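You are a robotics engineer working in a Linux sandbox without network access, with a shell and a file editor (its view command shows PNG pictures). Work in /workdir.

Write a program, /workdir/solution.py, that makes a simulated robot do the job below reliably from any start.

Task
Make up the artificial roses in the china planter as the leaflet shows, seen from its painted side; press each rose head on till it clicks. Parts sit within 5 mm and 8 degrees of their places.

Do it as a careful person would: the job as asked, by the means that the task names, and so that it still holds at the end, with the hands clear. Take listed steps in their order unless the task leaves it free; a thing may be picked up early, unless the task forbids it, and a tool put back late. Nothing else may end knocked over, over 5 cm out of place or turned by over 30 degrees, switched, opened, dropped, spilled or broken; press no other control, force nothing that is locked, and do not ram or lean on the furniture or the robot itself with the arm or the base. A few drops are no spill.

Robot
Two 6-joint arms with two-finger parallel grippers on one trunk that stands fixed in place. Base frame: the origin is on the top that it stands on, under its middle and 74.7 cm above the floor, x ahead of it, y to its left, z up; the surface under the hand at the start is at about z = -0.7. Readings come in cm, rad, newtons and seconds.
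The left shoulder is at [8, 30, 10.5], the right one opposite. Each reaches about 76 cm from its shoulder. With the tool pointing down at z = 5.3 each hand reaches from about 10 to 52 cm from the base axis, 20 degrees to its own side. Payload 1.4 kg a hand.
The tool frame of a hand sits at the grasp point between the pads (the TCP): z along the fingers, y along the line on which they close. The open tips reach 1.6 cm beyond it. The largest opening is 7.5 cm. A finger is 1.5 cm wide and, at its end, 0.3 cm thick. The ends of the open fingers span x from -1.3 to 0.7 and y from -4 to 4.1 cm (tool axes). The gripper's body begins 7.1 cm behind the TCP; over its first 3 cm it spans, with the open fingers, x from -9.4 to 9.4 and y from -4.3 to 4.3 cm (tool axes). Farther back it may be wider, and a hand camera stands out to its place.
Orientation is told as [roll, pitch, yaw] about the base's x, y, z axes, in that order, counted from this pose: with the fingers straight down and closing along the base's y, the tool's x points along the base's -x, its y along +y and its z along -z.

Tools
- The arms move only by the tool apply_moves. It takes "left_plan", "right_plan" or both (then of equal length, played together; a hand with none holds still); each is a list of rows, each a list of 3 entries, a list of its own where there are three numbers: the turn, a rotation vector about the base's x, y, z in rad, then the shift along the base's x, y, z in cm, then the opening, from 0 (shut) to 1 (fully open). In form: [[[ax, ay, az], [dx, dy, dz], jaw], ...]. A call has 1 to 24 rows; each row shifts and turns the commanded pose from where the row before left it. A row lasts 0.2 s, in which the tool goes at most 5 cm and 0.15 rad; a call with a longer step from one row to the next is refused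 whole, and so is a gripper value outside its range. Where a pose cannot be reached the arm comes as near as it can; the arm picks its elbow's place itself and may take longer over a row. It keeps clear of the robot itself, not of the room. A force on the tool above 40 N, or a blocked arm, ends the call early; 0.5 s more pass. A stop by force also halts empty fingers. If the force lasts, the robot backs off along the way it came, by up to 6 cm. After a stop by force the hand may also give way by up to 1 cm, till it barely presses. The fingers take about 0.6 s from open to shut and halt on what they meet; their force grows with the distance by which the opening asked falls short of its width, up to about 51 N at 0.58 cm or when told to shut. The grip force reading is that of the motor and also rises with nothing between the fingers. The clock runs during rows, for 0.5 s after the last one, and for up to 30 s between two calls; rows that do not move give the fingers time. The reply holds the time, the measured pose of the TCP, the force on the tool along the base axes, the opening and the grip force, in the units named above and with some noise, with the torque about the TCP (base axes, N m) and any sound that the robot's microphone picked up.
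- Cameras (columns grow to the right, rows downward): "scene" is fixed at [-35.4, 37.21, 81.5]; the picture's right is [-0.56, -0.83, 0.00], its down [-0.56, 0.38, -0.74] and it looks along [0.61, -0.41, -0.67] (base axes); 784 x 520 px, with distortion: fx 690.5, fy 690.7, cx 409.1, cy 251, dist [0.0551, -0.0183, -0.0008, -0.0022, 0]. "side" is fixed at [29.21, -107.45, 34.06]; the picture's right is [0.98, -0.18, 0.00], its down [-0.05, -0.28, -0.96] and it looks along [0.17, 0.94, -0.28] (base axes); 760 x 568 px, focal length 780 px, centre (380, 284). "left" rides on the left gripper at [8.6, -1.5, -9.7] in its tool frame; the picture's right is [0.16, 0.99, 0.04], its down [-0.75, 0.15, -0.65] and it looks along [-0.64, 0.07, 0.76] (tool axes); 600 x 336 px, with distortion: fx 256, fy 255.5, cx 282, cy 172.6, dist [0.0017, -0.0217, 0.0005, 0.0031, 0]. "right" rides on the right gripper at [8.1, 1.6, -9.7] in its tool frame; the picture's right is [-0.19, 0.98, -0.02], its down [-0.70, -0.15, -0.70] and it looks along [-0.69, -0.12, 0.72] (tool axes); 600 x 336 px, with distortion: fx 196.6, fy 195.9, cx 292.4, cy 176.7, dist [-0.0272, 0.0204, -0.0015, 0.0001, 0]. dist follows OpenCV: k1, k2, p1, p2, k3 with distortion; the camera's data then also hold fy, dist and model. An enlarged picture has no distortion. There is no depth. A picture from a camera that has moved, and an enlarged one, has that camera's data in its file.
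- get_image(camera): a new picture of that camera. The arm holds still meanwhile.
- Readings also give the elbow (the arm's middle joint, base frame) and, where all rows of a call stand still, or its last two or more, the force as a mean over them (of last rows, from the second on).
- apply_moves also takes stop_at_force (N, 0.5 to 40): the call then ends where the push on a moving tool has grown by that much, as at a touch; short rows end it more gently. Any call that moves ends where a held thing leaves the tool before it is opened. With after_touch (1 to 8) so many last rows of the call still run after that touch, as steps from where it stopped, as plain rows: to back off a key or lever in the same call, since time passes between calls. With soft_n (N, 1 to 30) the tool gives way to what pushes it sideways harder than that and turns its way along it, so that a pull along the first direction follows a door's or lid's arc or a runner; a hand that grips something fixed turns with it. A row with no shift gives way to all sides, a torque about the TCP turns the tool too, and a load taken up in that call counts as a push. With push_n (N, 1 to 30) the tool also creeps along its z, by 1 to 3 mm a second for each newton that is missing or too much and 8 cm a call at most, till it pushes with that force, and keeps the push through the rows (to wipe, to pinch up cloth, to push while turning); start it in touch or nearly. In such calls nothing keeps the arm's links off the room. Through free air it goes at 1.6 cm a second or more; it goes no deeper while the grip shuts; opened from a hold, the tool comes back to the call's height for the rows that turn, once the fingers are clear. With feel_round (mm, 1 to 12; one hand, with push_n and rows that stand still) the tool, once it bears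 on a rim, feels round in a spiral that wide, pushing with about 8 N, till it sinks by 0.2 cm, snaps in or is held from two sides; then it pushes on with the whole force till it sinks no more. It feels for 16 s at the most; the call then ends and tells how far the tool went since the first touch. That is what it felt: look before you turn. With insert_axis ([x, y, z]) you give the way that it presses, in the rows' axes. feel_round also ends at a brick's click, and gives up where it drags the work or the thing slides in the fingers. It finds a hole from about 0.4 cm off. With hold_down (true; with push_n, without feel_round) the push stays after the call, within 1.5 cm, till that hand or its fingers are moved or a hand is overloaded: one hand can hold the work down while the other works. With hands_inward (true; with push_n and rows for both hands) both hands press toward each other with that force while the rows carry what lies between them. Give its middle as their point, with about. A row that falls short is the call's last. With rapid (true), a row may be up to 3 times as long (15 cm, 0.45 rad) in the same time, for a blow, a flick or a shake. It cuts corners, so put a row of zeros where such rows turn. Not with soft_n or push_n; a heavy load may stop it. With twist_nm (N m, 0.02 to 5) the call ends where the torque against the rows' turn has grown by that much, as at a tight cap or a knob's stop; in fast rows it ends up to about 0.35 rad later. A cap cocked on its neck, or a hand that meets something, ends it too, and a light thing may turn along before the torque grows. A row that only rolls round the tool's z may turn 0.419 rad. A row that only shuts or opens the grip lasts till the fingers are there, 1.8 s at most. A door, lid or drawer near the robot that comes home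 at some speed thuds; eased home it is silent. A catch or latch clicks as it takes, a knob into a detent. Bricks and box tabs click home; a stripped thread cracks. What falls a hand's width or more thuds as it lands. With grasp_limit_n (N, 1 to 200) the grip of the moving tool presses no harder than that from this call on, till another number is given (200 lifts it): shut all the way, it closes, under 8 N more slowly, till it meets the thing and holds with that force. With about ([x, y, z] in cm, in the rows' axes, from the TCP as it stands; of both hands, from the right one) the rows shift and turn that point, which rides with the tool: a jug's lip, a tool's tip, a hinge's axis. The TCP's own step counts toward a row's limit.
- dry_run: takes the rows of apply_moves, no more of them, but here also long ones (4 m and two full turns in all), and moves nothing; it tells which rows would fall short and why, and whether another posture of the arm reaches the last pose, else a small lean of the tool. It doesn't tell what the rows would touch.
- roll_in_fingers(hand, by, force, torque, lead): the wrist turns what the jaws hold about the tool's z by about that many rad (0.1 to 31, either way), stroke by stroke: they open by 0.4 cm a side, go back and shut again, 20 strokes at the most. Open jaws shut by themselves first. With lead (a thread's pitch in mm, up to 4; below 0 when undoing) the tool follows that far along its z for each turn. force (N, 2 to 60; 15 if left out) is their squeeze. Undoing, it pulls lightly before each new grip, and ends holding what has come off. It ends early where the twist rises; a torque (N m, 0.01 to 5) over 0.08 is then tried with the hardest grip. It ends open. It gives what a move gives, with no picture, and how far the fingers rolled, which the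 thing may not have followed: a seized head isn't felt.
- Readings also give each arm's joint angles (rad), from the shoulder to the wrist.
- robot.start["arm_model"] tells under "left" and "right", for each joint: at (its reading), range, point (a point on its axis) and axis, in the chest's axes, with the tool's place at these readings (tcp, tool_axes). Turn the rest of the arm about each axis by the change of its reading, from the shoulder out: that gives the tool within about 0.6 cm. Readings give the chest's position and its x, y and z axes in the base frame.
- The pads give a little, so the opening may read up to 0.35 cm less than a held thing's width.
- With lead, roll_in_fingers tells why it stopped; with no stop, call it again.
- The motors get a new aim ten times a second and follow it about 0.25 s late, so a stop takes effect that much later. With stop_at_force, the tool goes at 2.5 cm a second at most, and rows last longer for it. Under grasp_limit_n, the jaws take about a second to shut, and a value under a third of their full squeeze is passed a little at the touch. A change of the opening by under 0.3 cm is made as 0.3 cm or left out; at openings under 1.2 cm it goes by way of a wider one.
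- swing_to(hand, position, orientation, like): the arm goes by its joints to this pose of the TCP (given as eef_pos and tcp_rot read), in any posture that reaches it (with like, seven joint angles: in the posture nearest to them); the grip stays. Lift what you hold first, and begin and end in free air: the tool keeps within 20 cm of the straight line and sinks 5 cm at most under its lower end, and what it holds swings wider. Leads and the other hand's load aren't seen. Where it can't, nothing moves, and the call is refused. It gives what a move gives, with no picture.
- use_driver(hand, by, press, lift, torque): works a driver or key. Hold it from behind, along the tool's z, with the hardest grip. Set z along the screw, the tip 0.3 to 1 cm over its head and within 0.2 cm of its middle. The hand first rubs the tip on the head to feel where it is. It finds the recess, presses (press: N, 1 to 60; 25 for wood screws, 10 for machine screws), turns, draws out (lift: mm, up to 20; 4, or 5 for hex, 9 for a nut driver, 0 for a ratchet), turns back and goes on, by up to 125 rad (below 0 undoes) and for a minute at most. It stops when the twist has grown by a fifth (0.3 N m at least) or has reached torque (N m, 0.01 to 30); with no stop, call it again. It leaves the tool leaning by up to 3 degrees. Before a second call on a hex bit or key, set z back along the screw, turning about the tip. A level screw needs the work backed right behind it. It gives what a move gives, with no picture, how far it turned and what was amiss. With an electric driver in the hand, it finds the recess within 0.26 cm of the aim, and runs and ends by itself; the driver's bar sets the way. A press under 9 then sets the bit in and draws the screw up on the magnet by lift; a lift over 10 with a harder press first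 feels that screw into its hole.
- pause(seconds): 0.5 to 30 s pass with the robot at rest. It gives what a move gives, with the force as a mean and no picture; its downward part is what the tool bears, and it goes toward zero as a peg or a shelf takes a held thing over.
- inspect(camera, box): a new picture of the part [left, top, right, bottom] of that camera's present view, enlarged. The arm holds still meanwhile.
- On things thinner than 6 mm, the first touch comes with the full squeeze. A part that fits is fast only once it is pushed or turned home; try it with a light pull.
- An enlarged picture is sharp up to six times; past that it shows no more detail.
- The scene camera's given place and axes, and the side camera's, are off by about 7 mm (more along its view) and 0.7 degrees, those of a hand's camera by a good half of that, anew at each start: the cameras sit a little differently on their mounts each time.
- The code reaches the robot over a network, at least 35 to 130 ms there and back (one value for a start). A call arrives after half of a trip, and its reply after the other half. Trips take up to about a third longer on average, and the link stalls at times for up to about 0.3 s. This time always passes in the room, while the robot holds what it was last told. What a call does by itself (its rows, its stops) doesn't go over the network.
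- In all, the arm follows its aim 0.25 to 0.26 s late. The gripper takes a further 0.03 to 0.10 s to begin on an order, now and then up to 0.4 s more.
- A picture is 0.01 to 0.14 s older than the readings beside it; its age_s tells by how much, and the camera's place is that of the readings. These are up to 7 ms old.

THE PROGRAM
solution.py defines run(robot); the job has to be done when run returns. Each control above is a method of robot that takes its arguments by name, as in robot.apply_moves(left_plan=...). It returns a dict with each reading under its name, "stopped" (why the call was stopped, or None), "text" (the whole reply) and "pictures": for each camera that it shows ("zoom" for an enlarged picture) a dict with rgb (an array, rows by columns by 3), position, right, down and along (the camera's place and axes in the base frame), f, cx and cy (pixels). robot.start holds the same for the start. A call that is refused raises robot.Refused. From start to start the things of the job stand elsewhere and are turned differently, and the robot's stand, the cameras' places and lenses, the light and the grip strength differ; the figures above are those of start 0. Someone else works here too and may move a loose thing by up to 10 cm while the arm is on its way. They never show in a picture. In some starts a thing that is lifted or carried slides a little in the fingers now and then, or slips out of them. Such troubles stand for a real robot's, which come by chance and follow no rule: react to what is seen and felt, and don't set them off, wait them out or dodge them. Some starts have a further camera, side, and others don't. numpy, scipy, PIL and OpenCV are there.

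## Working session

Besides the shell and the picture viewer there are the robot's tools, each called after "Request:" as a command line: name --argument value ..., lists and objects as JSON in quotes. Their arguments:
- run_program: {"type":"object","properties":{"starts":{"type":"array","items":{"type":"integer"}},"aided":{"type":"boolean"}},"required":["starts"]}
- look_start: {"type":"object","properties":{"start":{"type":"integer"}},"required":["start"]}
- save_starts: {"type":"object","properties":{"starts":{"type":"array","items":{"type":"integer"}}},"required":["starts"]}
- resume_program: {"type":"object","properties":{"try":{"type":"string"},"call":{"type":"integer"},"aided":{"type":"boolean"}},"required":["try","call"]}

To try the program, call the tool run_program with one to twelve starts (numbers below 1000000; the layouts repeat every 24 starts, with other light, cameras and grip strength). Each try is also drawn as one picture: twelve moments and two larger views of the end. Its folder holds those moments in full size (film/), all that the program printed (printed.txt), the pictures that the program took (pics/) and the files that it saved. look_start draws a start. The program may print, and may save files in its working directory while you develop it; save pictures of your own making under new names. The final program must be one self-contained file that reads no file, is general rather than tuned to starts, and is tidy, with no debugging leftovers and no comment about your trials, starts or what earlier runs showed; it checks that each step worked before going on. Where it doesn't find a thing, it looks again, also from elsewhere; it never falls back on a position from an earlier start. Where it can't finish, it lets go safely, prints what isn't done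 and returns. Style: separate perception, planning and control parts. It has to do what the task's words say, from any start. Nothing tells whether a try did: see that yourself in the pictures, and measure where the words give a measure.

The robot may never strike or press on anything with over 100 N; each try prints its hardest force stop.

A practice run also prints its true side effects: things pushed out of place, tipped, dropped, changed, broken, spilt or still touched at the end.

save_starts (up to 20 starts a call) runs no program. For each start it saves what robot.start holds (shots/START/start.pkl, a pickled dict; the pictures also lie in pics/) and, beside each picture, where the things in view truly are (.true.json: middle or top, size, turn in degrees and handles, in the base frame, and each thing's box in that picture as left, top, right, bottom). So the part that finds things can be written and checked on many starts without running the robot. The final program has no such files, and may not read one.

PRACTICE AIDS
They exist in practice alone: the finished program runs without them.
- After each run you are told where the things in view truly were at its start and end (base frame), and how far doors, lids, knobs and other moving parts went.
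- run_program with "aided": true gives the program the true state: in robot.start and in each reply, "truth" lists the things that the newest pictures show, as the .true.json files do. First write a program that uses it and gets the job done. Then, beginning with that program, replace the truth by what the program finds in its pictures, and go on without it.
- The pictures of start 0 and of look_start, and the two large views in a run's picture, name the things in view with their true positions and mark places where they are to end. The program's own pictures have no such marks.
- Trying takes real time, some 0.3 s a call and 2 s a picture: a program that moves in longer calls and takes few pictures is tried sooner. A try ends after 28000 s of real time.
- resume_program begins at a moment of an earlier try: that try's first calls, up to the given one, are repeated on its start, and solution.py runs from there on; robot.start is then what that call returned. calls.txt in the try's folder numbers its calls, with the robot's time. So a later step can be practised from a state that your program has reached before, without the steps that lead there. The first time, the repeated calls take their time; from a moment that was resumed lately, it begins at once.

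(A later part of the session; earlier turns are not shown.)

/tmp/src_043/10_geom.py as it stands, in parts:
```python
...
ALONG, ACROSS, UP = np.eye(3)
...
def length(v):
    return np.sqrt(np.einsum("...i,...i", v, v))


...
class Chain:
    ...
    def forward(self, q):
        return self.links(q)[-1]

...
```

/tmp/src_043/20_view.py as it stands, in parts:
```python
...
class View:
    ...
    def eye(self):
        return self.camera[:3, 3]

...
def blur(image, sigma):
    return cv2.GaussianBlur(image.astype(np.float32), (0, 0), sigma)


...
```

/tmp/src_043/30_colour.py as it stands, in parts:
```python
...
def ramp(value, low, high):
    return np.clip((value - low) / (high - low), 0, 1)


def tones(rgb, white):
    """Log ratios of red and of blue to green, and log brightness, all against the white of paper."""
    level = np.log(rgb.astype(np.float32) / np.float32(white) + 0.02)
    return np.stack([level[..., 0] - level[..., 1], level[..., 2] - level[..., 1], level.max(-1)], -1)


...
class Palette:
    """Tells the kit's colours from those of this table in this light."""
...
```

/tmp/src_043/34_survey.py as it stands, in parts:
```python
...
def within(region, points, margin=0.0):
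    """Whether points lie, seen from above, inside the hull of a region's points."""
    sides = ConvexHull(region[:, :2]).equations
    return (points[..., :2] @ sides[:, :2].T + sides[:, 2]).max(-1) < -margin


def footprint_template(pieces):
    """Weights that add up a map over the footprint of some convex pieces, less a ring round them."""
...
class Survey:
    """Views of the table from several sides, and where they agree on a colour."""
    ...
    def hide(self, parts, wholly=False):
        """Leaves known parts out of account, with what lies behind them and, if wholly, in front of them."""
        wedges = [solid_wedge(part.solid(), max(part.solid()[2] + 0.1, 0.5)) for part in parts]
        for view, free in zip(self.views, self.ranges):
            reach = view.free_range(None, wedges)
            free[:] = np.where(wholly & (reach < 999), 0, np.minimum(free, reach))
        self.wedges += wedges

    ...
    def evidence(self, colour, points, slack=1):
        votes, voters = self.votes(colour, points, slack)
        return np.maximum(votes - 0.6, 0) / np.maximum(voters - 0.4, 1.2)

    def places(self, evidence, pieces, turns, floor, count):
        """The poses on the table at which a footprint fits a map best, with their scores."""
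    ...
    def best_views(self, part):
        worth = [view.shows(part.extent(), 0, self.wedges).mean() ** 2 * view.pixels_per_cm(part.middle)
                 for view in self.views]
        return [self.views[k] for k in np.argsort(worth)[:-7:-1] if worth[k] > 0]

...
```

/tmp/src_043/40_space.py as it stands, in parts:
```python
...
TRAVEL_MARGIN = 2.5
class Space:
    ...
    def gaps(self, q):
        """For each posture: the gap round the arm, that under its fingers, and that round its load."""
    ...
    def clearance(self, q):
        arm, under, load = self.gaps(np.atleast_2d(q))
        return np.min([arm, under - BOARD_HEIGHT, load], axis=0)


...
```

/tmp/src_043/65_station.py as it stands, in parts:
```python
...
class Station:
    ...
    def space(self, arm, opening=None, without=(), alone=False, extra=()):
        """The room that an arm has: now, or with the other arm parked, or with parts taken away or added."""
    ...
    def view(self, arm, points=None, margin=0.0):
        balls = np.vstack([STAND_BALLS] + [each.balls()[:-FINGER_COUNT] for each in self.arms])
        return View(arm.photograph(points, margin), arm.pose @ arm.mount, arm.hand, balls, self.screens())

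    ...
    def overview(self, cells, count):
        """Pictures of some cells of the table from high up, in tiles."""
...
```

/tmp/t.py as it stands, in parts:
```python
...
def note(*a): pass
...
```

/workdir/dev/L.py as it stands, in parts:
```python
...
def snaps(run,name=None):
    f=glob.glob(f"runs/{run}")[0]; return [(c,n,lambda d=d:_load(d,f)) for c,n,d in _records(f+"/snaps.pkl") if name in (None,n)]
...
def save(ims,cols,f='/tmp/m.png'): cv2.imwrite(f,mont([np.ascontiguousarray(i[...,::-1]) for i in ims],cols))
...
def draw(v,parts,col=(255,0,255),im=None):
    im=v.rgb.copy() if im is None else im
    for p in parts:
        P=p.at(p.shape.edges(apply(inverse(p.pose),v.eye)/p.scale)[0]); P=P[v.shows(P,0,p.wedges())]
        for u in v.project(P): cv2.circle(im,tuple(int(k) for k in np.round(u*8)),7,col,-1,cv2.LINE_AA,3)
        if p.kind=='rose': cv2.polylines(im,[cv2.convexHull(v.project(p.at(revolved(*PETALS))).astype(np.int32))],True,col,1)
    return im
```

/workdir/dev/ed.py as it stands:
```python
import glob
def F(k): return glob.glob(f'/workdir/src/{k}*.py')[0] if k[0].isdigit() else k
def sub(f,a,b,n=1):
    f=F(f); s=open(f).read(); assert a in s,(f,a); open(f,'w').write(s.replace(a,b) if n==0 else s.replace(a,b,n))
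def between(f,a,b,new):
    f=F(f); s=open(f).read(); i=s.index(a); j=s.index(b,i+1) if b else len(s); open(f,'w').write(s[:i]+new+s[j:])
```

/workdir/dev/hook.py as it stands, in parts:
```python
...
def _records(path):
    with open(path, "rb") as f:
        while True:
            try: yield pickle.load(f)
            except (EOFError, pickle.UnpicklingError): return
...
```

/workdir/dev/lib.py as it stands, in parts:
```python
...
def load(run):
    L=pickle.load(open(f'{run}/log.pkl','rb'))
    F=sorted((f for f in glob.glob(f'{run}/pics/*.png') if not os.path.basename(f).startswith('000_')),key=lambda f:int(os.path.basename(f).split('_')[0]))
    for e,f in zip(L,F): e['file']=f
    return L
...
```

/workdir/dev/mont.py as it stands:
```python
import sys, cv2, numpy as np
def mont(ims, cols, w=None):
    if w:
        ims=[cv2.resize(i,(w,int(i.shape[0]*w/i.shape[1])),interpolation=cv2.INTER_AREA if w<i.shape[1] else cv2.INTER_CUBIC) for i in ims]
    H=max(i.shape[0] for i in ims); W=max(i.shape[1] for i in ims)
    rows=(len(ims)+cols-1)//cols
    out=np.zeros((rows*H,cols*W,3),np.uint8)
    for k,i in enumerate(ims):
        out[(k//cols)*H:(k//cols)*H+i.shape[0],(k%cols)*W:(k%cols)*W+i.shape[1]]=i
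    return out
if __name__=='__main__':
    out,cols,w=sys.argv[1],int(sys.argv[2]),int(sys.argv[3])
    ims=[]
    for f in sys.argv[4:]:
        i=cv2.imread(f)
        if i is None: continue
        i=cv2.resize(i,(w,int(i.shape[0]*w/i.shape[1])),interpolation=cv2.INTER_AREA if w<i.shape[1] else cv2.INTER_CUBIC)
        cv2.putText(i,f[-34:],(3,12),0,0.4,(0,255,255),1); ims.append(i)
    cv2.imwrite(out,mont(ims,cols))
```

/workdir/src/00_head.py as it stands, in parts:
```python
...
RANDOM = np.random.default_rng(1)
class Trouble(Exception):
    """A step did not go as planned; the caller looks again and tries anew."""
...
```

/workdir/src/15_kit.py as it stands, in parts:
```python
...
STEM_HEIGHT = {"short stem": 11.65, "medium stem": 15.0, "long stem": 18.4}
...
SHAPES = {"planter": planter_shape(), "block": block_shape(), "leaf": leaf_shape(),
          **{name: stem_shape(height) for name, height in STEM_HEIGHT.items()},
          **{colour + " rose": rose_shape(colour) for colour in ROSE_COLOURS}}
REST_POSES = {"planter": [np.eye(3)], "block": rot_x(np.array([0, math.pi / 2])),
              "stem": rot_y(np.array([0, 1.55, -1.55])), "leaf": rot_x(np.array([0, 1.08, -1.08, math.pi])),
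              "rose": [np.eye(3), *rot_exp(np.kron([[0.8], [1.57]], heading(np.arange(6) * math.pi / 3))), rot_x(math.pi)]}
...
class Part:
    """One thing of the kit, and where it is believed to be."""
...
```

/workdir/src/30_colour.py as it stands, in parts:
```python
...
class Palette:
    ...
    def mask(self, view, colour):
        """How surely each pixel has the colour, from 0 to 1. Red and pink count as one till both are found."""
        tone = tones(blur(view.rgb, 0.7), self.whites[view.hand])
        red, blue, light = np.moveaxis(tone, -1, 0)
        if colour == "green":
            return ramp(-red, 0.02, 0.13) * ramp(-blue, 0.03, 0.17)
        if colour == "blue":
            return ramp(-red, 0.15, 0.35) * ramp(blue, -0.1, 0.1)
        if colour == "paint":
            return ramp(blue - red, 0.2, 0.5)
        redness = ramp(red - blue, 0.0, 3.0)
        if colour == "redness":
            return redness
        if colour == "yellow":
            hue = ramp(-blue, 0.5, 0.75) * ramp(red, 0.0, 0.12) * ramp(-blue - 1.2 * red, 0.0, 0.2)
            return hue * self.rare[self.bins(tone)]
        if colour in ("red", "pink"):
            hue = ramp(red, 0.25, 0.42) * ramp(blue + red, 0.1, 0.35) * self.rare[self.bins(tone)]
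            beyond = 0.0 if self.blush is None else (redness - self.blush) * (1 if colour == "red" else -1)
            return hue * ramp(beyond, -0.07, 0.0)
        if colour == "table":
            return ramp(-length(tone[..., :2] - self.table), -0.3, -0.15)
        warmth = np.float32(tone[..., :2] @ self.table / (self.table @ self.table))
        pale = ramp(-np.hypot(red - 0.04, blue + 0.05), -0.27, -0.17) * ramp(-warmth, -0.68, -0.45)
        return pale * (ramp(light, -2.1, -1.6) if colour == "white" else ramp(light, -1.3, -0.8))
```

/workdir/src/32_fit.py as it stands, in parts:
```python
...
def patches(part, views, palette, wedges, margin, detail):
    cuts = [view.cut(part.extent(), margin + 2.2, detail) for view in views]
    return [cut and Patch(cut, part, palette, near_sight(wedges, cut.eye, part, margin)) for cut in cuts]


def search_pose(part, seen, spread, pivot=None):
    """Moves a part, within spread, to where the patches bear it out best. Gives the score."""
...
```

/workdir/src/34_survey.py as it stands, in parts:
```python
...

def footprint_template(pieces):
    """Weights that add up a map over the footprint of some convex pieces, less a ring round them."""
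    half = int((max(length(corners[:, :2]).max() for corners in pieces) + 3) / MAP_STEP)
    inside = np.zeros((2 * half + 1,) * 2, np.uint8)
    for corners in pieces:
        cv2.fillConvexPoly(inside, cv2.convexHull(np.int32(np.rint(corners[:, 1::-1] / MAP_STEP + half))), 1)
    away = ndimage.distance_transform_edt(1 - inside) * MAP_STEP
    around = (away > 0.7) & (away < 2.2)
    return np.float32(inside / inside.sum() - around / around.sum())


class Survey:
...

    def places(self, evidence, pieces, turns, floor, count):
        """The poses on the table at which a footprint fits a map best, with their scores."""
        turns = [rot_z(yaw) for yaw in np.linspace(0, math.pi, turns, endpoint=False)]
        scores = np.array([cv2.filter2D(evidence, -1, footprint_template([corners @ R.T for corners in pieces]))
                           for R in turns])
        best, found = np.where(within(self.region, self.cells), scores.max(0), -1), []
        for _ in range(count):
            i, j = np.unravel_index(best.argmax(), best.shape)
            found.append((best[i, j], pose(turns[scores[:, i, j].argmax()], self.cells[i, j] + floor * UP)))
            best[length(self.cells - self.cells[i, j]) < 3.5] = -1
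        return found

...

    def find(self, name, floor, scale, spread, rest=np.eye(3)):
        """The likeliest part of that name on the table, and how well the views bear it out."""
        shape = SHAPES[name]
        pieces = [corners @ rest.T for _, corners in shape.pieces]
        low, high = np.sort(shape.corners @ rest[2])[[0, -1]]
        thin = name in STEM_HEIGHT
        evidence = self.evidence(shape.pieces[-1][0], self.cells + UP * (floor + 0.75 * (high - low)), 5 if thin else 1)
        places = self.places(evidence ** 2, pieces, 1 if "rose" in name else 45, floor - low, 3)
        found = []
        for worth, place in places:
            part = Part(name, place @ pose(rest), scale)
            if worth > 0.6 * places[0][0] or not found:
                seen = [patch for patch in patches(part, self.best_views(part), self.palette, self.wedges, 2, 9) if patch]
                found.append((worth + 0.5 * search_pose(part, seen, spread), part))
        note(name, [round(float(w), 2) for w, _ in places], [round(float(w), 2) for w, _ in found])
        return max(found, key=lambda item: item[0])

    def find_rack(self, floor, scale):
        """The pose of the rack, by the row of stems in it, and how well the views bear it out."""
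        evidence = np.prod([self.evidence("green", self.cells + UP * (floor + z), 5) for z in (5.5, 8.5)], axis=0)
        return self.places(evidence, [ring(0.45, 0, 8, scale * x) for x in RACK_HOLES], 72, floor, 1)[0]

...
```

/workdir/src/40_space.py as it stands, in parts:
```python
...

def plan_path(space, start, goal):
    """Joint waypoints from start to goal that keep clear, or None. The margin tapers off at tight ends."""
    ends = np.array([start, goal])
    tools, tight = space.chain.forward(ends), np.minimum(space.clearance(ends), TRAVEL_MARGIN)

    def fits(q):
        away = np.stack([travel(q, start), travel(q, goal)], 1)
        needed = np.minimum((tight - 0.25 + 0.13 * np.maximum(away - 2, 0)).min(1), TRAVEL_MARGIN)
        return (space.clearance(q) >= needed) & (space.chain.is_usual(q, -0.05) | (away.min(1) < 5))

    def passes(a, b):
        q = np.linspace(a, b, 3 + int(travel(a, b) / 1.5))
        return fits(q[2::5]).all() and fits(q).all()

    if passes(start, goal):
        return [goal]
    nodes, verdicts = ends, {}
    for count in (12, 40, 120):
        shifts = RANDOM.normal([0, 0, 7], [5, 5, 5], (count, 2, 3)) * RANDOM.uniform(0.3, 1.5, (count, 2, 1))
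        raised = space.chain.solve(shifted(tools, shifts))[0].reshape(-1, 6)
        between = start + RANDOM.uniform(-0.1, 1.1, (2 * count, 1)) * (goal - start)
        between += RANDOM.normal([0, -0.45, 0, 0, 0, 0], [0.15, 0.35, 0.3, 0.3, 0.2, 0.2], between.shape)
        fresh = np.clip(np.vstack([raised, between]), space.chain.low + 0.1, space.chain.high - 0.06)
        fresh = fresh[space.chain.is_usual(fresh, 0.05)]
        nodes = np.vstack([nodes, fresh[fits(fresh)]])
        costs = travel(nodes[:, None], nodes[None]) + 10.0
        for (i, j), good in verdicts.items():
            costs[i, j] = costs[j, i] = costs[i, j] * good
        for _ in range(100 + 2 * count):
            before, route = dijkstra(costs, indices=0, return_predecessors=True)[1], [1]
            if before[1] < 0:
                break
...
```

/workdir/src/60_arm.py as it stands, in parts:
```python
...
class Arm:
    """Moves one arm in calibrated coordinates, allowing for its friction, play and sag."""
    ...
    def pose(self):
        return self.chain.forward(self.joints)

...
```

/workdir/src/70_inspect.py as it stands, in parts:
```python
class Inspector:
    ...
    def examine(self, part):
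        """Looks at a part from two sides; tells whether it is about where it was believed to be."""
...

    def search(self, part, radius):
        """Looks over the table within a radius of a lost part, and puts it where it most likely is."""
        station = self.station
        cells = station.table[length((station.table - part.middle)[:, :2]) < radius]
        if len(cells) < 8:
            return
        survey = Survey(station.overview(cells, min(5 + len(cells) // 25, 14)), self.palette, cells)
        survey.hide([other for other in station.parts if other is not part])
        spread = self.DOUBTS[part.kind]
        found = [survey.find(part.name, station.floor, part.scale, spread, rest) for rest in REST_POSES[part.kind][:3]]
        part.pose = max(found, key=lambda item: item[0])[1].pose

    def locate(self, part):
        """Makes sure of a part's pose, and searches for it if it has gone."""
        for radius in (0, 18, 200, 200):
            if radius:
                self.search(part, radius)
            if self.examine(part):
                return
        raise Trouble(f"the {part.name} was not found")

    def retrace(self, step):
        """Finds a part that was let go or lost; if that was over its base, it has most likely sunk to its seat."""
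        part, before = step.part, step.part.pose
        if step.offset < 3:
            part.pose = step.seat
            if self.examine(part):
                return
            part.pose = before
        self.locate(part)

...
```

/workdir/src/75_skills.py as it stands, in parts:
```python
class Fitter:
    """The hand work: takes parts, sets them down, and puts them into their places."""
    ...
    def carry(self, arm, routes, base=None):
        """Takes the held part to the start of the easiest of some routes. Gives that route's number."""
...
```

```bash
cd /workdir && cat > /tmp/d.py <<'E'
exec(open('dev/L.py').read())
for c,n,a in snaps('054_start189','find'):
    A=a()
    if A[1]!='white rose': continue
    S=A[0]; floor=A[2]
    ev=S.evidence('white',S.cells+UP*(floor+2.3)); tb=S.evidence('table',S.cells+UP*floor)
    shape=SHAPES['white rose']
    P=S.places(ev**2,[c for _,c in shape.pieces],1,floor,5)
    print([(round(float(w),2),p[:2,3]) for w,p in P])
    im=np.uint8(255*np.clip(np.dstack([ev,ev,np.maximum(ev,0.4*tb)]),0,1))[::-1,::-1]
    ims=[cv2.resize(im,(600,336))]
    for w,p in P[:3]:
        part=Part('white rose',p,A[3])
        for v in S.best_views(part)[:2]: ims.append(cv2.resize(draw(v,[part]),(600,336)))
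    save(ims[:1]+ims[1:7],3)
    break
E
python3 /tmp/d.py
```

```text
[(0.58, array([-4. , 13.8])), (0.57, array([ 44.9, -28.5])), (0.47, array([ -2.5, -74.1])), (0.44, array([81.5, 24. ])), (0.43, array([54.8,  4.2]))]
```

View /tmp/m.png

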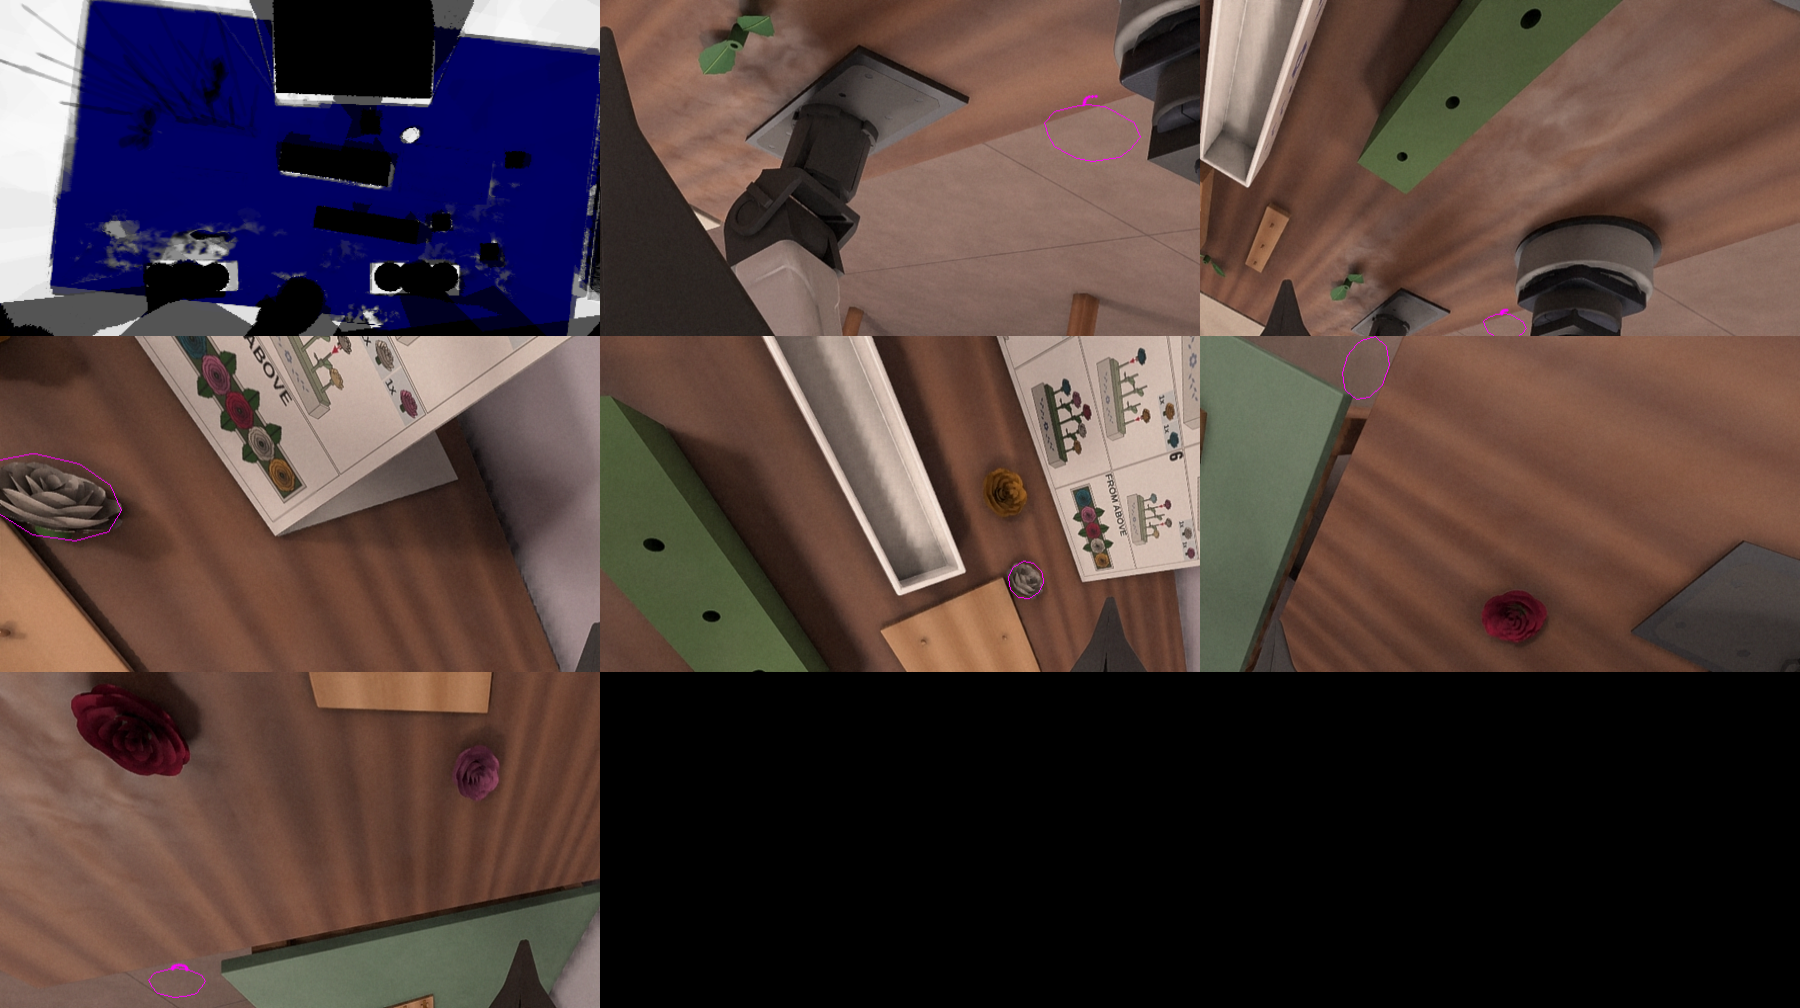

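```bash
cd /workdir && cat > /tmp/d.py <<'E'
exec(open('dev/L.py').read())
plain=Palette.mask
def mask(self,view,colour):
    if colour.startswith('w') and colour!='white':
        lo,hi=map(float,colour[1:].split(','))
        light=tones(blur(view.rgb,1.0),self.whites[view.hand])[...,2]
        m=plain(self,view,'white')
        spread=blur(np.abs(light-blur(light,3)),3)
        return m*ramp(spread,lo,hi)
    return plain(self,view,colour)
Palette.mask=mask
for run in sorted(glob.glob('runs/054*'))+sorted(glob.glob('runs/043*')):
    run=run[5:]
    T=None
    for c,n,k,r in _records(f'runs/{run}/calls.pkl'):
        for t in r.get('truth') or []:
            if 'white' in t['name']: T=np.array(t['centre'])
        if T is not None: break
    for c,n,a in snaps(run,'find')[6:7]:
        A=a(); assert A[1]=='white rose'
        S=A[0]; floor=A[2]; out=[]
        for col in ('white','w0.008,0.02','w0.012,0.03'):
            ev=S.evidence(col,S.cells+UP*(floor+2.3))
            P=S.places(ev**2,[c for _,c in SHAPES['white rose'].pieces],1,floor,4)
            out.append((max([round(float(w),2) for w,p in P if length(p[:2,3]-T[:2])<3],default=0),max([round(float(w),2) for w,p in P if length(p[:2,3]-T[:2])>3])))
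        print(run,out,flush=True)
E
python3 /tmp/d.py
```

```text
054_start187 [(0.75, 0.55), (0.75, 0.39), (0.75, 0.39)]
054_start188 [(0.8, 0.62), (0.8, 0.38), (0.79, 0.38)]
054_start189 [(0.57, 0.58), (0.57, 0.47), (0.57, 0.48)]
054_start190 [(0.92, 0.44), (0.92, 0.48), (0.91, 0.36)]
054_start191 [(0.85, 0.39), (0.85, 0.4), (0.85, 0.3)]
054_start192 [(0.89, 0.56), (0.89, 0.35), (0.89, 0.3)]
054_start193 [(0.85, 0.42), (0.85, 0.43), (0.85, 0.44)]
054_start194 [(0.86, 0.52), (0.85, 0.42), (0.84, 0.41)]
054_start195 [(0.86, 0.48), (0.86, 0.47), (0.85, 0.45)]
054_start196 [(0.88, 0.48), (0.88, 0.47), (0.86, 0.46)]
054_start197 [(0.87, 0.48), (0.87, 0.4), (0.86, 0.42)]
054_start204 [(0.82, 0.56), (0.82, 0.42), (0.81, 0.41)]
043_start168 [(0.91, 0.5), (0.91, 0.43), (0.89, 0.44)]
043_start170 [(0.84, 0.5), (0.84, 0.37), (0.82, 0.35)]
043_start171 [(0.9, 0.43), (0.9, 0.38), (0.9, 0.38)]
043_start174 [(0.9, 0.54), (0.9, 0.48), (0.86, 0.48)]
043_start175 [(0.81, 0.51), (0.81, 0.56), (0.81, 0.55)]
043_start177 [(0.91, 0.46), (0.91, 0.45), (0.89, 0.46)]
043_start178 [(0.85, 0.51), (0.85, 0.44), (0.84, 0.45)]
043_start179 [(0.92, 0.46), (0.92, 0.46), (0.91, 0.45)]
043_start183 [(0.85, 0.55), (0.85, 0.51), (0.84, 0.4)]
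043_start184 [(0.67, 0.51), (0.67, 0.5), (0.67, 0.48)]
043_start185 [(0.7, 0.51), (0.7, 0.39), (0.68, 0.42)]
043_start186 [(0.85, 0.58), (0.85, 0.4), (0.83, 0.38)]
```

```bash
cd /workdir && python3 - <<'E'
s=open('/tmp/d.py').read()
i=s.index("        for col in"); j=s.index("        print(run")
s=s[:i]+"""        F=footprint_template([c for _,c in SHAPES['white rose'].pieces]); near=length(S.cells[...,:2]-T[:2])<3.5; ok=within(S.region,S.cells)
        for col in ('white','w0.012,0.03'):
            votes,voters=S.votes(col,S.cells+UP*(floor+2.3)); ev=(np.maximum(votes - 0.6, 0) / np.maximum(voters - 0.4, 1.2))**2
            f=lambda m,t: cv2.filter2D(np.float32(m),-1,t)
            I,R,U=f(ev,np.maximum(F,0)),f(ev,np.maximum(-F,0)),f(voters<1.5,np.maximum(-F,0))
            for sc in (I-2*R, I-R-0.5*U, I-1.5*R-0.3*U):
                out.append("%.2f/%.2f"%(sc[near].max(), sc[ok&~near].max()))
"""+s[j:].replace("print(run,out","print(run,*out")
open('/tmp/d.py','w').write(s)
E
python3 /tmp/d.py
```

```text
054_start187 0.72/0.41 0.75/0.40 0.73/0.39 0.72/0.33 0.75/0.39 0.73/0.36
054_start188 0.80/0.48 0.80/0.43 0.80/0.43 0.79/0.19 0.79/0.38 0.79/0.28
054_start189 0.57/0.46 0.54/0.44 0.55/0.35 0.57/0.26 0.54/0.48 0.55/0.33
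054_start190 0.92/0.27 0.92/0.35 0.92/0.22 0.91/0.22 0.91/0.36 0.91/0.29
054_start191 0.85/0.26 0.85/0.38 0.85/0.27 0.85/0.20 0.85/0.30 0.85/0.24
054_start192 0.89/0.36 0.89/0.37 0.89/0.34 0.88/0.20 0.89/0.30 0.88/0.24
054_start193 0.85/0.31 0.85/0.29 0.85/0.28 0.85/0.31 0.85/0.44 0.85/0.34
054_start194 0.85/0.38 0.86/0.30 0.85/0.33 0.83/0.35 0.84/0.36 0.83/0.30
054_start195 0.86/0.39 0.86/0.34 0.86/0.35 0.85/0.36 0.85/0.43 0.85/0.32
054_start196 0.88/0.25 0.88/0.48 0.88/0.32 0.86/0.23 0.86/0.46 0.86/0.34
054_start197 0.85/0.34 0.87/0.32 0.86/0.30 0.84/0.24 0.86/0.42 0.85/0.28
054_start204 0.82/0.34 0.76/0.46 0.78/0.31 0.81/0.31 0.75/0.41 0.77/0.29
043_start168 0.91/0.35 0.91/0.36 0.91/0.31 0.89/0.25 0.89/0.44 0.89/0.30
043_start170 0.84/0.32 0.84/0.29 0.84/0.28 0.82/0.23 0.82/0.35 0.82/0.23
043_start171 0.89/0.35 0.90/0.30 0.90/0.27 0.89/0.26 0.90/0.31 0.89/0.23
043_start174 0.90/0.40 0.90/0.44 0.90/0.28 0.86/0.31 0.86/0.48 0.86/0.40
043_start175 0.81/0.44 0.81/0.31 0.81/0.28 0.81/0.30 0.81/0.55 0.81/0.41
043_start177 0.91/0.32 0.91/0.32 0.91/0.29 0.89/0.30 0.89/0.25 0.89/0.25
043_start178 0.85/0.38 0.85/0.38 0.85/0.29 0.84/0.21 0.84/0.45 0.84/0.32
043_start179 0.92/0.33 0.92/0.38 0.92/0.29 0.91/0.33 0.91/0.43 0.91/0.37
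043_start183 0.85/0.37 0.85/0.53 0.85/0.40 0.84/0.30 0.84/0.38 0.84/0.30
043_start184 0.67/0.30 0.67/0.51 0.67/0.37 0.66/0.21 0.67/0.48 0.67/0.34
043_start185 0.69/0.40 0.70/0.45 0.69/0.28 0.67/0.29 0.68/0.42 0.68/0.23
043_start186 0.85/0.37 0.85/0.56 0.85/0.41 0.83/0.28 0.83/0.38 0.83/0.30
```

```bash
cd /workdir && python3 - <<'E'
exec(open('dev/ed.py').read())
sub('30','''        if colour == "paint":''','''        if colour == "ruffled":
            return self.mask(view, "white") * ramp(blur(np.abs(blur(light, 0.7) - blur(light, 3.0)), 3.0), 0.012, 0.03)
        if colour == "paint":''')
sub('34','''def footprint_template(pieces):
    """Weights that add up a map over the footprint of some convex pieces, less a ring round them."""''','''def footprint_template(pieces, apartness):
    """Weights that average a map over the footprint of some convex pieces, less apartness times a ring round them."""''')
sub('34',"inside / inside.sum() - around / around.sum()","inside / inside.sum() - apartness * around / around.sum()")
sub('34','''    def places(self, evidence, pieces, turns, floor, count):''','''    def places(self, evidence, pieces, turns, floor, count, apartness=1.0):''')
sub('34','''        scores = np.array([cv2.filter2D(evidence, -1, footprint_template([corners @ R.T for corners in pieces]))
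                           for R in turns])
''','''        templates = (footprint_template([corners @ R.T for corners in pieces], apartness) for R in turns)
        scores = np.array([cv2.filter2D(evidence, -1, template) for template in templates])
''')
between('34','    def find(self, name','    def find_rack','''    def candidates(self, name, floor, scale, spread, rest=np.eye(3)):
        """Parts of that name that may be on the table, each after how well the views bear it out."""
        shape = SHAPES[name]
        pieces = [corners @ rest.T for _, corners in shape.pieces]
        low, high = np.sort(shape.corners @ rest[2])[[0, -1]]
        colour, apartness = ("ruffled", 2.0) if name == "white rose" else (shape.pieces[-1][0], 1.0)
        cells = self.cells + UP * (floor + 0.75 * (high - low))
        evidence = self.evidence(colour, cells, 5 if name in STEM_HEIGHT else 1)
        places = self.places(evidence ** 2, pieces, 1 if "rose" in name else 45, floor - low, 3, apartness)
        found = []
        for worth, place in places:
            part = Part(name, place @ pose(rest), scale)
            if worth > 0.6 * places[0][0] or not found:
                seen = patches(part, self.best_views(part), self.palette, self.wedges, 2, 9)
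                found.append((worth + 0.5 * search_pose(part, [patch for patch in seen if patch], spread), part))
        note(name, [round(float(w), 2) for w, _ in places], [round(float(w), 2) for w, _ in found])
        return found

    def find(self, name, floor, scale, spread):
        """The likeliest of the candidates."""
        return max(self.candidates(name, floor, scale, spread), key=lambda item: item[0])

''')
between('70','    def search(self','    def retrace','''    def search(self, part, radius):
        """Looks over the table within a radius of a lost part. Gives the poses that it may have, likeliest first."""
        station, spread, poses = self.station, self.DOUBTS[part.kind], []
        cells = station.table[length((station.table - part.middle)[:, :2]) < radius]
        if len(cells) < 8:
            return [part.pose]
        survey = Survey(station.overview(cells, min(5 + len(cells) // 25, 14)), self.palette, cells)
        survey.hide([other for other in station.parts if other is not part])
        found = [item for rest in REST_POSES[part.kind][:3]
                 for item in survey.candidates(part.name, station.floor, part.scale, spread, rest)]
        while found:
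            best = max(found, key=lambda item: item[0])[1]
            found = [item for item in found if length(item[1].middle - best.middle) > 3]
            poses.append(best.pose)
        return poses

    def locate(self, part):
        """Makes sure of a part's pose, and searches for it if it has gone."""
        for radius, count in ((0, 1), (18, 1), (200, 2), (200, 3)):
            for guess in self.search(part, radius)[:count] if radius else [part.pose]:
                part.pose = guess
                if self.examine(part):
                    return
        raise Trouble(f"the {part.name} was not found")

''')
E
grep -n "def blur" -A3 src/*.py; awk -F'[|\\]]' '$3>=640 && $3<=720' runs/054_start196/notes.txt | cut -c1-150; echo; awk -F'[|\\]]' '$3>=800 && $3<=850' runs/054_start191/notes.txt | cut -c1-190
```

```text
src/20_view.py:71:def blur(image, sigma):
src/20_view.py-72-    return cv2.GaussianBlur(image.astype(np.float32), (0, 0), sigma)
src/20_view.py-73-
src/20_view.py-74-
[1387|166|642]   enter [-0.06 -0.04] -0.33
[1389|166|643]   enter [ 0.  -0.1] 0.49
[1393|166|646]   sink 1.35 1.32 0.06 [-1.3 -3.4 -1.4]
[1395|166|647]   sink 2.3 2.33 0.08 [0.9 2.2 0.4]
[1396|166|648]   sink 3.25 3.26 0.06 [-0.3  1.1  0.1]
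[1397|166|649]   sink 4.21 4.17 0.08 [ 1.4  2.5 -0.2]
[1399|166|650]   sink 5.16 5.12 0.09 [0.1 2.  0.7]
[1400|166|652]   joint 0 [0.83 0.68 0.83 0.88] [0.76, 0.97] rel [-0.03  0.03 -5.11] tilt [ 0.01 -0.01] [-0. -0.] twist -0.03 slip [ 0.07  0.05 -0.06] 
[1400|166|652]   straight [-0.05  0.   -0.  ] 5.11 [0.1 2.  0.7]
[1404|167|657]   place leaf 1.46 [0.76 0.87] 0.86 [31.43  5.7   9.73] [ 0.   -0.01  1.  ]
[1404|167|657] check leaf offset 0.05 high -0.18 twist -0.04 True
[1406|168|657] take leaf -3.22 left tilt 0.32 [0.09 0.26 1.97] [-1.31  8.71 -0.62] [18.11  0.94 -0.41]
[1410|169|658] TROUBLE no free way for the left arm
[1418|170|664]   place leaf 1.81 [0.94 0.92] 0.86 [-1.39  8.73 -0.64] [-0.   -0.01  1.  ]
[1420|171|664] take leaf -2.93 left tilt 0.32 [0.09 0.26 1.97] [-1.39  8.73 -0.64] [21.75 -0.26 -0.41]
[1424|171|667]   place leaf 1.88 [0.96] 0.93 [-1.37  8.65 -0.75] [-0.   -0.01  1.  ]
[1424|171|667]   confirm [0.01 0.04 0.12]
[1429|171|671]   grip [ 0.08 -0.01  0.05] 1.09 [0.3 0.7 0.9] 3.9
[1432|171|673]   carry -0.79 [-1.17  0.54  1.62  1.04 -0.29 -0.49]
[1433|173|673] TROUBLE no free way for the left arm
[1438|173|676]   carry -0.65 [-1.24  0.36  1.88  0.75 -0.25  0.21]
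[1439|174|676] TROUBLE no free way for the left arm
[1444|174|679]   carry -inf [-0.6  -0.08  1.84  1.24  0.28  2.35]
[1444|174|679] TROUBLE the leaf cannot be placed as it is held
[1448|174|682]   carry -0.65 [-1.23  0.39  1.84  0.79 -0.27  0.1 ]
[1449|175|682] TROUBLE no free way for the left arm
[1454|175|685]   carry -inf [-0.6  -0.08  1.84  1.24  0.28  2.35]
[1454|175|685] TROUBLE the leaf cannot be placed as it is held
[1457|175|688]   carry -0.65 [-1.25  0.32  1.94  0.68 -0.22  0.38]
[1458|176|688] TROUBLE no free way for the left arm
[1462|176|691]   carry -inf [-0.6  -0.08  1.84  1.24  0.28  2.35]
[1462|176|691] TROUBLE the leaf cannot be placed as it is held
[1466|177|694]   carry -0.65 [-1.24  0.35  1.89  0.74 -0.25  0.24]
[1496|178|710]   place leaf 1.9 [0.95 0.93] 0.87 [22.07 -0.2  -0.51] [ 0.01 -0.    1.  ]
[1508|181|714]   place planter 1.77 [0.84 0.92] 0.9 [30.65 10.47 -0.19] [-0. -0.  1.]
[1510|183|714] take leaf -2.31 left tilt 0.1 [ 0.09 -0.02  2.11] [22.07 -0.2  -0.51] [21.75 -0.26 -0.41]
[1574|184|718]   place leaf 1.96 [0.94] 0.94 [21.99 -0.24 -0.57] [ 0. -0.  1.]
[1574|184|718]   confirm [-0.03 -0.08  0.07]

[1732|178|800]   joint 0 [0.   0.32 0.78 0.78] [0.92, 0.85] rel [-0.06  0.18  1.12] tilt [-0.02 -0.01] [0.01 0.  ] twist 0.0 slip [-0.07  0.12 -0.03] cross 1.0
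[1742|178|802]   joint 0 [0.   0.28 0.55 0.79 0.84 0.86] [0.0, 0.6] rel [-0.12  0.14  1.06] tilt [-0.01 -0.01] [0.01 0.  ] twist 0.0 slip [-0.06  0.12 -0.01] cross 1.0
[1754|178|810]   joint 0 [0.65 0.24 0.61 0.82] [0.57, 0.67] rel [0.21 0.32 0.87] tilt [-0.01 -0.03] [0.02 0.01] twist 0.0 slip [-0.12 -0.09  0.2 ] cross 0.88
[1765|179|812]   joint 0 [0.63 0.24 0.43 0.69 0.81 0.84] [0.55, 0.71] rel [0.02 0.39 1.12] tilt [-0.02 -0.04] [0.03 0.  ] twist 0.0 slip [-0.13  0.08  0.11] cross 0.92
[1781|179|821]   joint 0 [0.48 0.28 0.48 0.78] [1.0, 0.71] rel [ 0.21 -0.04  1.01] tilt [ 0.02 -0.03] [0.02 0.01] twist 0.0 slip [0.03 0.02 0.02] cross 0.76
[1783|180|821] skipped no free way for the left arm
[1797|180|829]   joint 0 [0.26 0.31 0.55 0.82] [1.0, 0.78] rel [0.35 0.12 0.9 ] tilt [ 0.04 -0.02] [0.02 0.01] twist 0.0 slip [-0.03 -0.03  0.05] cross 0.75
[1807|181|831]   joint 0 [0.82 0.32 0.71 0.61 0.79 0.61] [0.82, 0.67] rel [0.62 0.3  0.78] tilt [ 0.01 -0.02] [0.03 0.02] twist 0.0 slip [-0.15 -0.14  0.23] cross 0.92
[1807|181|831] TROUBLE the blue rose could not be brought over the short stem
[1815|181|835]   carry -0.81 [0.99 0.61 1.13 0.77 0.01 0.08]
[1825|181|840]   joint 1 [0.8  0.73 0.83 0.93] [0.99, 0.81] rel [ 0.11 -0.19  0.35] tilt [0.03 0.01] [-0.01 -0.  ] twist 0.0 slip [ 0.48 -0.03  0.68] cross 0.86
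[1835|181|848]   joint 0 [0.73 0.84 0.92 0.82] [0.94, 0.82] rel [-0.03 -0.01  0.39] tilt [0.   0.01] [-0. -0.] twist 0.0 slip [ 0.01 -0.   -0.03] cross 0.86
[1836|181|849]   enter [-0.03 -0.  ] -0.35
[1837|181|850]   enter [-0.14 -0.17] 0.52
```

```bash
cd /workdir && cat > /tmp/p.py <<'E'
exec(open('dev/L.py').read())
cases=[]
if not os.path.exists('/tmp/cases.pkl'):
    pp=plan_path
    class Stop(Exception): pass
    def plan_path(s,a,b):
        if len(s.load): cases.append((s,a,b)); raise Stop
        return [b]
    Arm.follow=lambda *a,**k:None
    note=lambda *a:None
    for c,n,a in snaps('054_start196','carry'):
        if c in (673,676,682,688,694):
            A=a()
            try: Fitter.carry(*A)
            except Stop: pass
    st=snaps('054_start189','finish')[0][2]()[0].station; arm=st.arms[0]; cases.append((st.space(arm),arm.joints,arm.parked))
    plan_path=pp
    pickle.dump(cases,open('/tmp/cases.pkl','wb'))
cases=pickle.load(open('/tmp/cases.pkl','rb'))
for s,a,b in cases:
    t=time.time(); R=[plan_path(s,a,b) for k in range(10)]
    print(a,s.chain.forward(a)[:3,3],np.array(s.gaps(np.array([a,b]))).round(1).T.ravel(),[0 if r is None else len(r) for r in R],round((time.time()-t)/10,2))
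E
python3 /tmp/p.py
```

```text
[-2.15 -0.28  2.38  0.79 -0.18  0.61] [-1.27  9.12  5.16] [2.7 3.8 2.2 4.  4.1 2.5] [0, 0, 0, 4, 0, 0, 0, 0, 4, 0] 1.06
[-2.15 -0.29  2.34  0.84 -0.18  0.61] [-1.23  9.22  6.29] [2.8 4.9 2.3 4.  4.1 2.5] [0, 3, 3, 3, 0, 5, 0, 0, 5, 0] 0.69
[-2.15 -0.29  2.34  0.85 -0.18  0.61] [-1.11  9.41  6.34] [3.  5.  2.4 4.  4.1 2.5] [4, 4, 5, 0, 0, 0, 0, 3, 0, 4] 0.7
[-2.15 -0.29  2.34  0.86 -0.18  0.61] [-1.06  9.49  6.33] [3.1 5.  2.5 4.1 4.1 2.5] [0, 4, 0, 0, 4, 4, 0, 4, 0, 4] 0.7
[-2.15 -0.29  2.34  0.86 -0.18  0.61] [-1.01  9.54  6.36] [3.1 5.  2.5 4.1 4.1 2.5] [0, 0, 0, 0, 3, 0, 4, 0, 0, 0] 1.03
[-2.34  0.01  2.09  1.09 -0.63 -1.56] [-7.95  7.54  6.17] [ 4.   4.7  inf  9.3 33.6  inf] [2, 3, 3, 2, 0, 2, 0, 0, 3, 2] 0.58
```

```bash
cd /workdir && python3 - <<'E'
exec(open('dev/ed.py').read())
sub('40','''def plan_path(space, start, goal):
    """Joint waypoints from start to goal that keep clear, or None. The margin tapers off at tight ends."""
    ends = np.array([start, goal])
    tools, tight = space.chain.forward(ends), np.minimum(space.clearance(ends), TRAVEL_MARGIN)
''','''def plan_path(space, start, goal):
    """Joint waypoints from start to goal that keep clear, by less than the usual margin if need be, or None."""
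    paths = (search_path(space, start, goal, share * TRAVEL_MARGIN) for share in (1, 1, 1, 0.8, 0.8, 0.6, 0.6))
    return next(filter(None, paths), None)


def search_path(space, start, goal, margin):
    """Looks for a path through random postures. The margin that it keeps tapers off at tight ends."""
    ends = np.array([start, goal])
    tools, tight = space.chain.forward(ends), np.minimum(space.clearance(ends), margin)
''')
sub('40',"np.maximum(away - 2, 0)).min(1), TRAVEL_MARGIN)","np.maximum(away - 2, 0)).min(1), margin)")
E
cat >> /tmp/p.py <<'E'
    print([np.mean([search_path(s,a,b,m) is not None for k in range(10)]) for m in (2.0,1.5)])
E
python3 /tmp/p.py
```

```text
[-2.15 -0.28  2.38  0.79 -0.18  0.61] [-1.27  9.12  5.16] [2.7 3.8 2.2 4.  4.1 2.5] [4, 4, 4, 5, 0, 4, 0, 3, 4, 4] 3.45
[np.float64(0.3), np.float64(0.4)]
[-2.15 -0.29  2.34  0.84 -0.18  0.61] [-1.23  9.22  6.29] [2.8 4.9 2.3 4.  4.1 2.5] [3, 4, 3, 4, 4, 4, 4, 4, 5, 4] 1.36
[np.float64(0.5), np.float64(0.6)]
[-2.15 -0.29  2.34  0.85 -0.18  0.61] [-1.11  9.41  6.34] [3.  5.  2.4 4.  4.1 2.5] [4, 0, 4, 3, 4, 4, 4, 3, 3, 3] 1.93
[np.float64(0.2), np.float64(0.3)]
[-2.15 -0.29  2.34  0.86 -0.18  0.61] [-1.06  9.49  6.33] [3.1 5.  2.5 4.1 4.1 2.5] [3, 4, 4, 3, 3, 4, 4, 4, 4, 3] 1.23
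[np.float64(0.4), np.float64(0.5)]
[-2.15 -0.29  2.34  0.86 -0.18  0.61] [-1.01  9.54  6.36] [3.1 5.  2.5 4.1 4.1 2.5] [4, 3, 0, 4, 4, 4, 4, 4, 4, 4] 1.75
[np.float64(0.5), np.float64(0.6)]
[-2.34  0.01  2.09  1.09 -0.63 -1.56] [-7.95  7.54  6.17] [ 4.   4.7  inf  9.3 33.6  inf] [3, 2, 3, 3, 3, 2, 2, 2, 3, 2] 0.66
[np.float64(0.7), np.float64(0.7)]
```

```bash
cd /workdir && awk -F'[|\\]]' '$3>=775 && $3<=800' runs/054_start191/notes.txt | cut -c1-190; R=3 python3 dev/show.py 054_start191:802 054_start191:812 2>&1 | tail -5 | cut -c1-200
```

```text
[1698|177|778]   place blue rose 1.37 1.0 [ 26.32 -31.98  -0.41] [ 0.01 -0.02  1.  ]
[1698|178|778]   confirm [ 0.02  0.1  -0.16]
[1703|178|784]   grip [-0.06  0.02 -0.03] 3.5 [ 0.7 -0.4 -0.5] 14.1
[1706|178|786]   carry -1.19 [1.   0.69 0.95 0.92 0.05 0.08]
[1718|178|791]   joint 1 [0.83 0.5  0.85 0.86] [0.96, 0.57] rel [-0.12 -0.57  3.45] tilt [-0.02  0.02] [-0.  0.] twist 0.0 slip [-0.22 -0.02 -1.13] cross 1.0
[1732|178|800]   joint 0 [0.   0.32 0.78 0.78] [0.92, 0.85] rel [-0.06  0.18  1.12] tilt [-0.02 -0.01] [0.01 0.  ] twist 0.0 slip [-0.07  0.12 -0.03] cross 1.0
  joint 0 [0.   0.28 0.55 0.79 0.84 0.86] [0.0, 0.6] rel [-0.12  0.14  1.06] tilt [-0.01 -0.01] [0.01 0.  ] twist 0.0 slip [-0.07  0.12 -0.03] cross 1.0
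  joint 0 [0.63 0.24 0.43 0.69 0.81 0.84] [0.55, 0.71] rel [0.02 0.39 1.12] tilt [-0.02 -0.04] [0.03 0.  ] twist 0.0 slip [-0.12  0.08  0.12] cross 0.92
```

View /tmp/m.png

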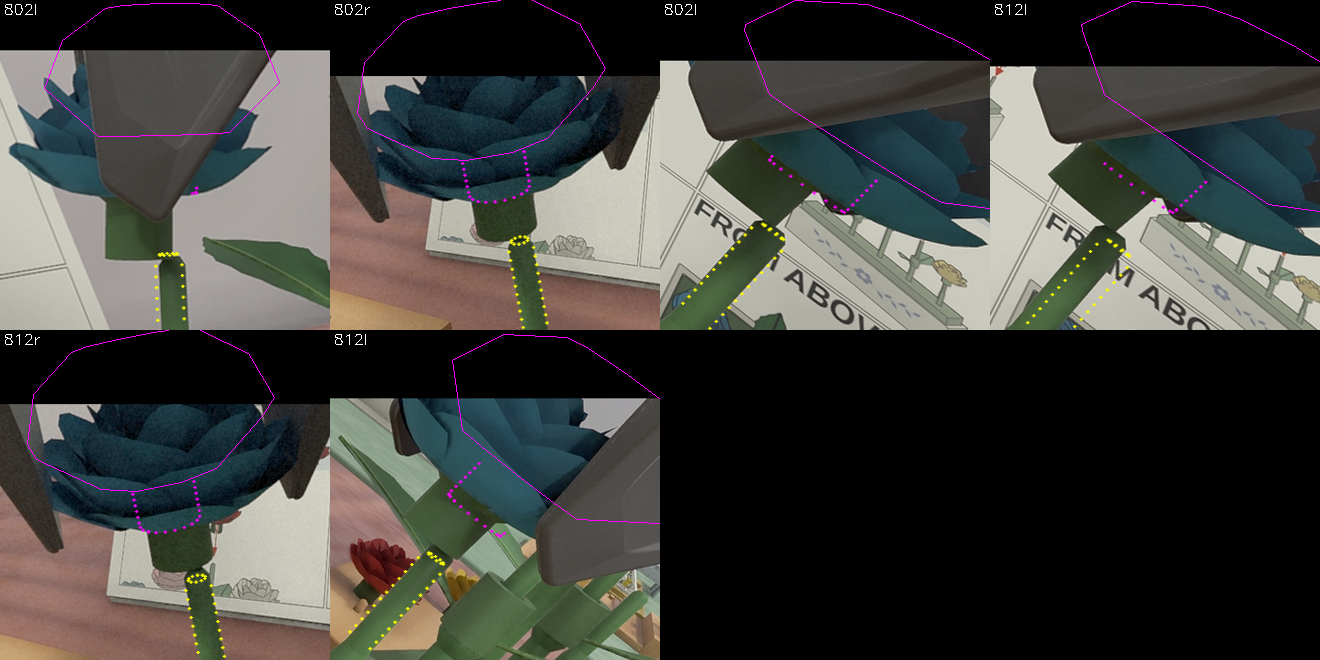

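```bash
cd /workdir && python3 - <<'E'
exec(open('dev/ed.py').read())
sub('40','''        fresh = np.clip(np.vstack([raised, between]), space.chain.low + 0.1, space.chain.high - 0.06)
''','''        joined = nodes[sorted({0, 1}.union(*(pair for pair, good in verdicts.items() if good)))]
        near = RANDOM.choice(joined, 2 * count) + RANDOM.normal(0, [0.15, 0.25, 0.25, 0.3, 0.3, 0.6], between.shape)
        fresh = np.clip(np.vstack([raised, between, near]), space.chain.low + 0.1, space.chain.high - 0.06)
''')
E
sed -i 's/for m in (2.0,1.5)/for m in (2.5,1.5)/' /tmp/p.py; python3 /tmp/p.py; R=3 python3 dev/show.py 054_start191:791 054_start191:800 2>&1 | tail -5 | cut -c1-200
```

```text
[-2.15 -0.28  2.38  0.79 -0.18  0.61] [-1.27  9.12  5.16] [2.7 3.8 2.2 4.  4.1 2.5] [3, 3, 3, 0, 4, 3, 4, 0, 0, 0] 5.71
[np.float64(0.1), np.float64(0.2)]
[-2.15 -0.29  2.34  0.84 -0.18  0.61] [-1.23  9.22  6.29] [2.8 4.9 2.3 4.  4.1 2.5] [3, 3, 0, 3, 4, 4, 3, 0, 3, 3] 4.8
[np.float64(0.3), np.float64(0.0)]
[-2.15 -0.29  2.34  0.85 -0.18  0.61] [-1.11  9.41  6.34] [3.  5.  2.4 4.  4.1 2.5] [4, 0, 3, 4, 3, 0, 4, 3, 3, 0] 7.69
[np.float64(0.3), np.float64(0.0)]
[-2.15 -0.29  2.34  0.86 -0.18  0.61] [-1.06  9.49  6.33] [3.1 5.  2.5 4.1 4.1 2.5] [3, 3, 3, 4, 0, 3, 4, 3, 3, 4] 4.45
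[np.float64(0.2), np.float64(0.4)]
[-2.15 -0.29  2.34  0.86 -0.18  0.61] [-1.01  9.54  6.36] [3.1 5.  2.5 4.1 4.1 2.5] [4, 0, 4, 3, 3, 3, 3, 3, 0, 4] 7.18
[np.float64(0.1), np.float64(0.0)]
[-2.34  0.01  2.09  1.09 -0.63 -1.56] [-7.95  7.54  6.17] [ 4.   4.7  inf  9.3 33.6  inf] [3, 3, 2, 2, 3, 3, 3, 2, 2, 2] 2.85
[np.float64(0.4), np.float64(0.8)]
  joint 1 [0.76 0.5  0.85 0.89] [0.98, 0.57] rel [-0.12 -0.57  3.45] tilt [-0.01  0.03] [-0.  0.] twist 0.0 slip [ 0.23  0.12 -0.63] cross 1.0
  joint 0 [0.   0.32 0.78 0.78] [0.92, 0.85] rel [-0.06  0.18  1.12] tilt [-0.02 -0.01] [0.01 0.  ] twist 0.0 slip [-0.07  0.12 -0.03] cross 1.0
```

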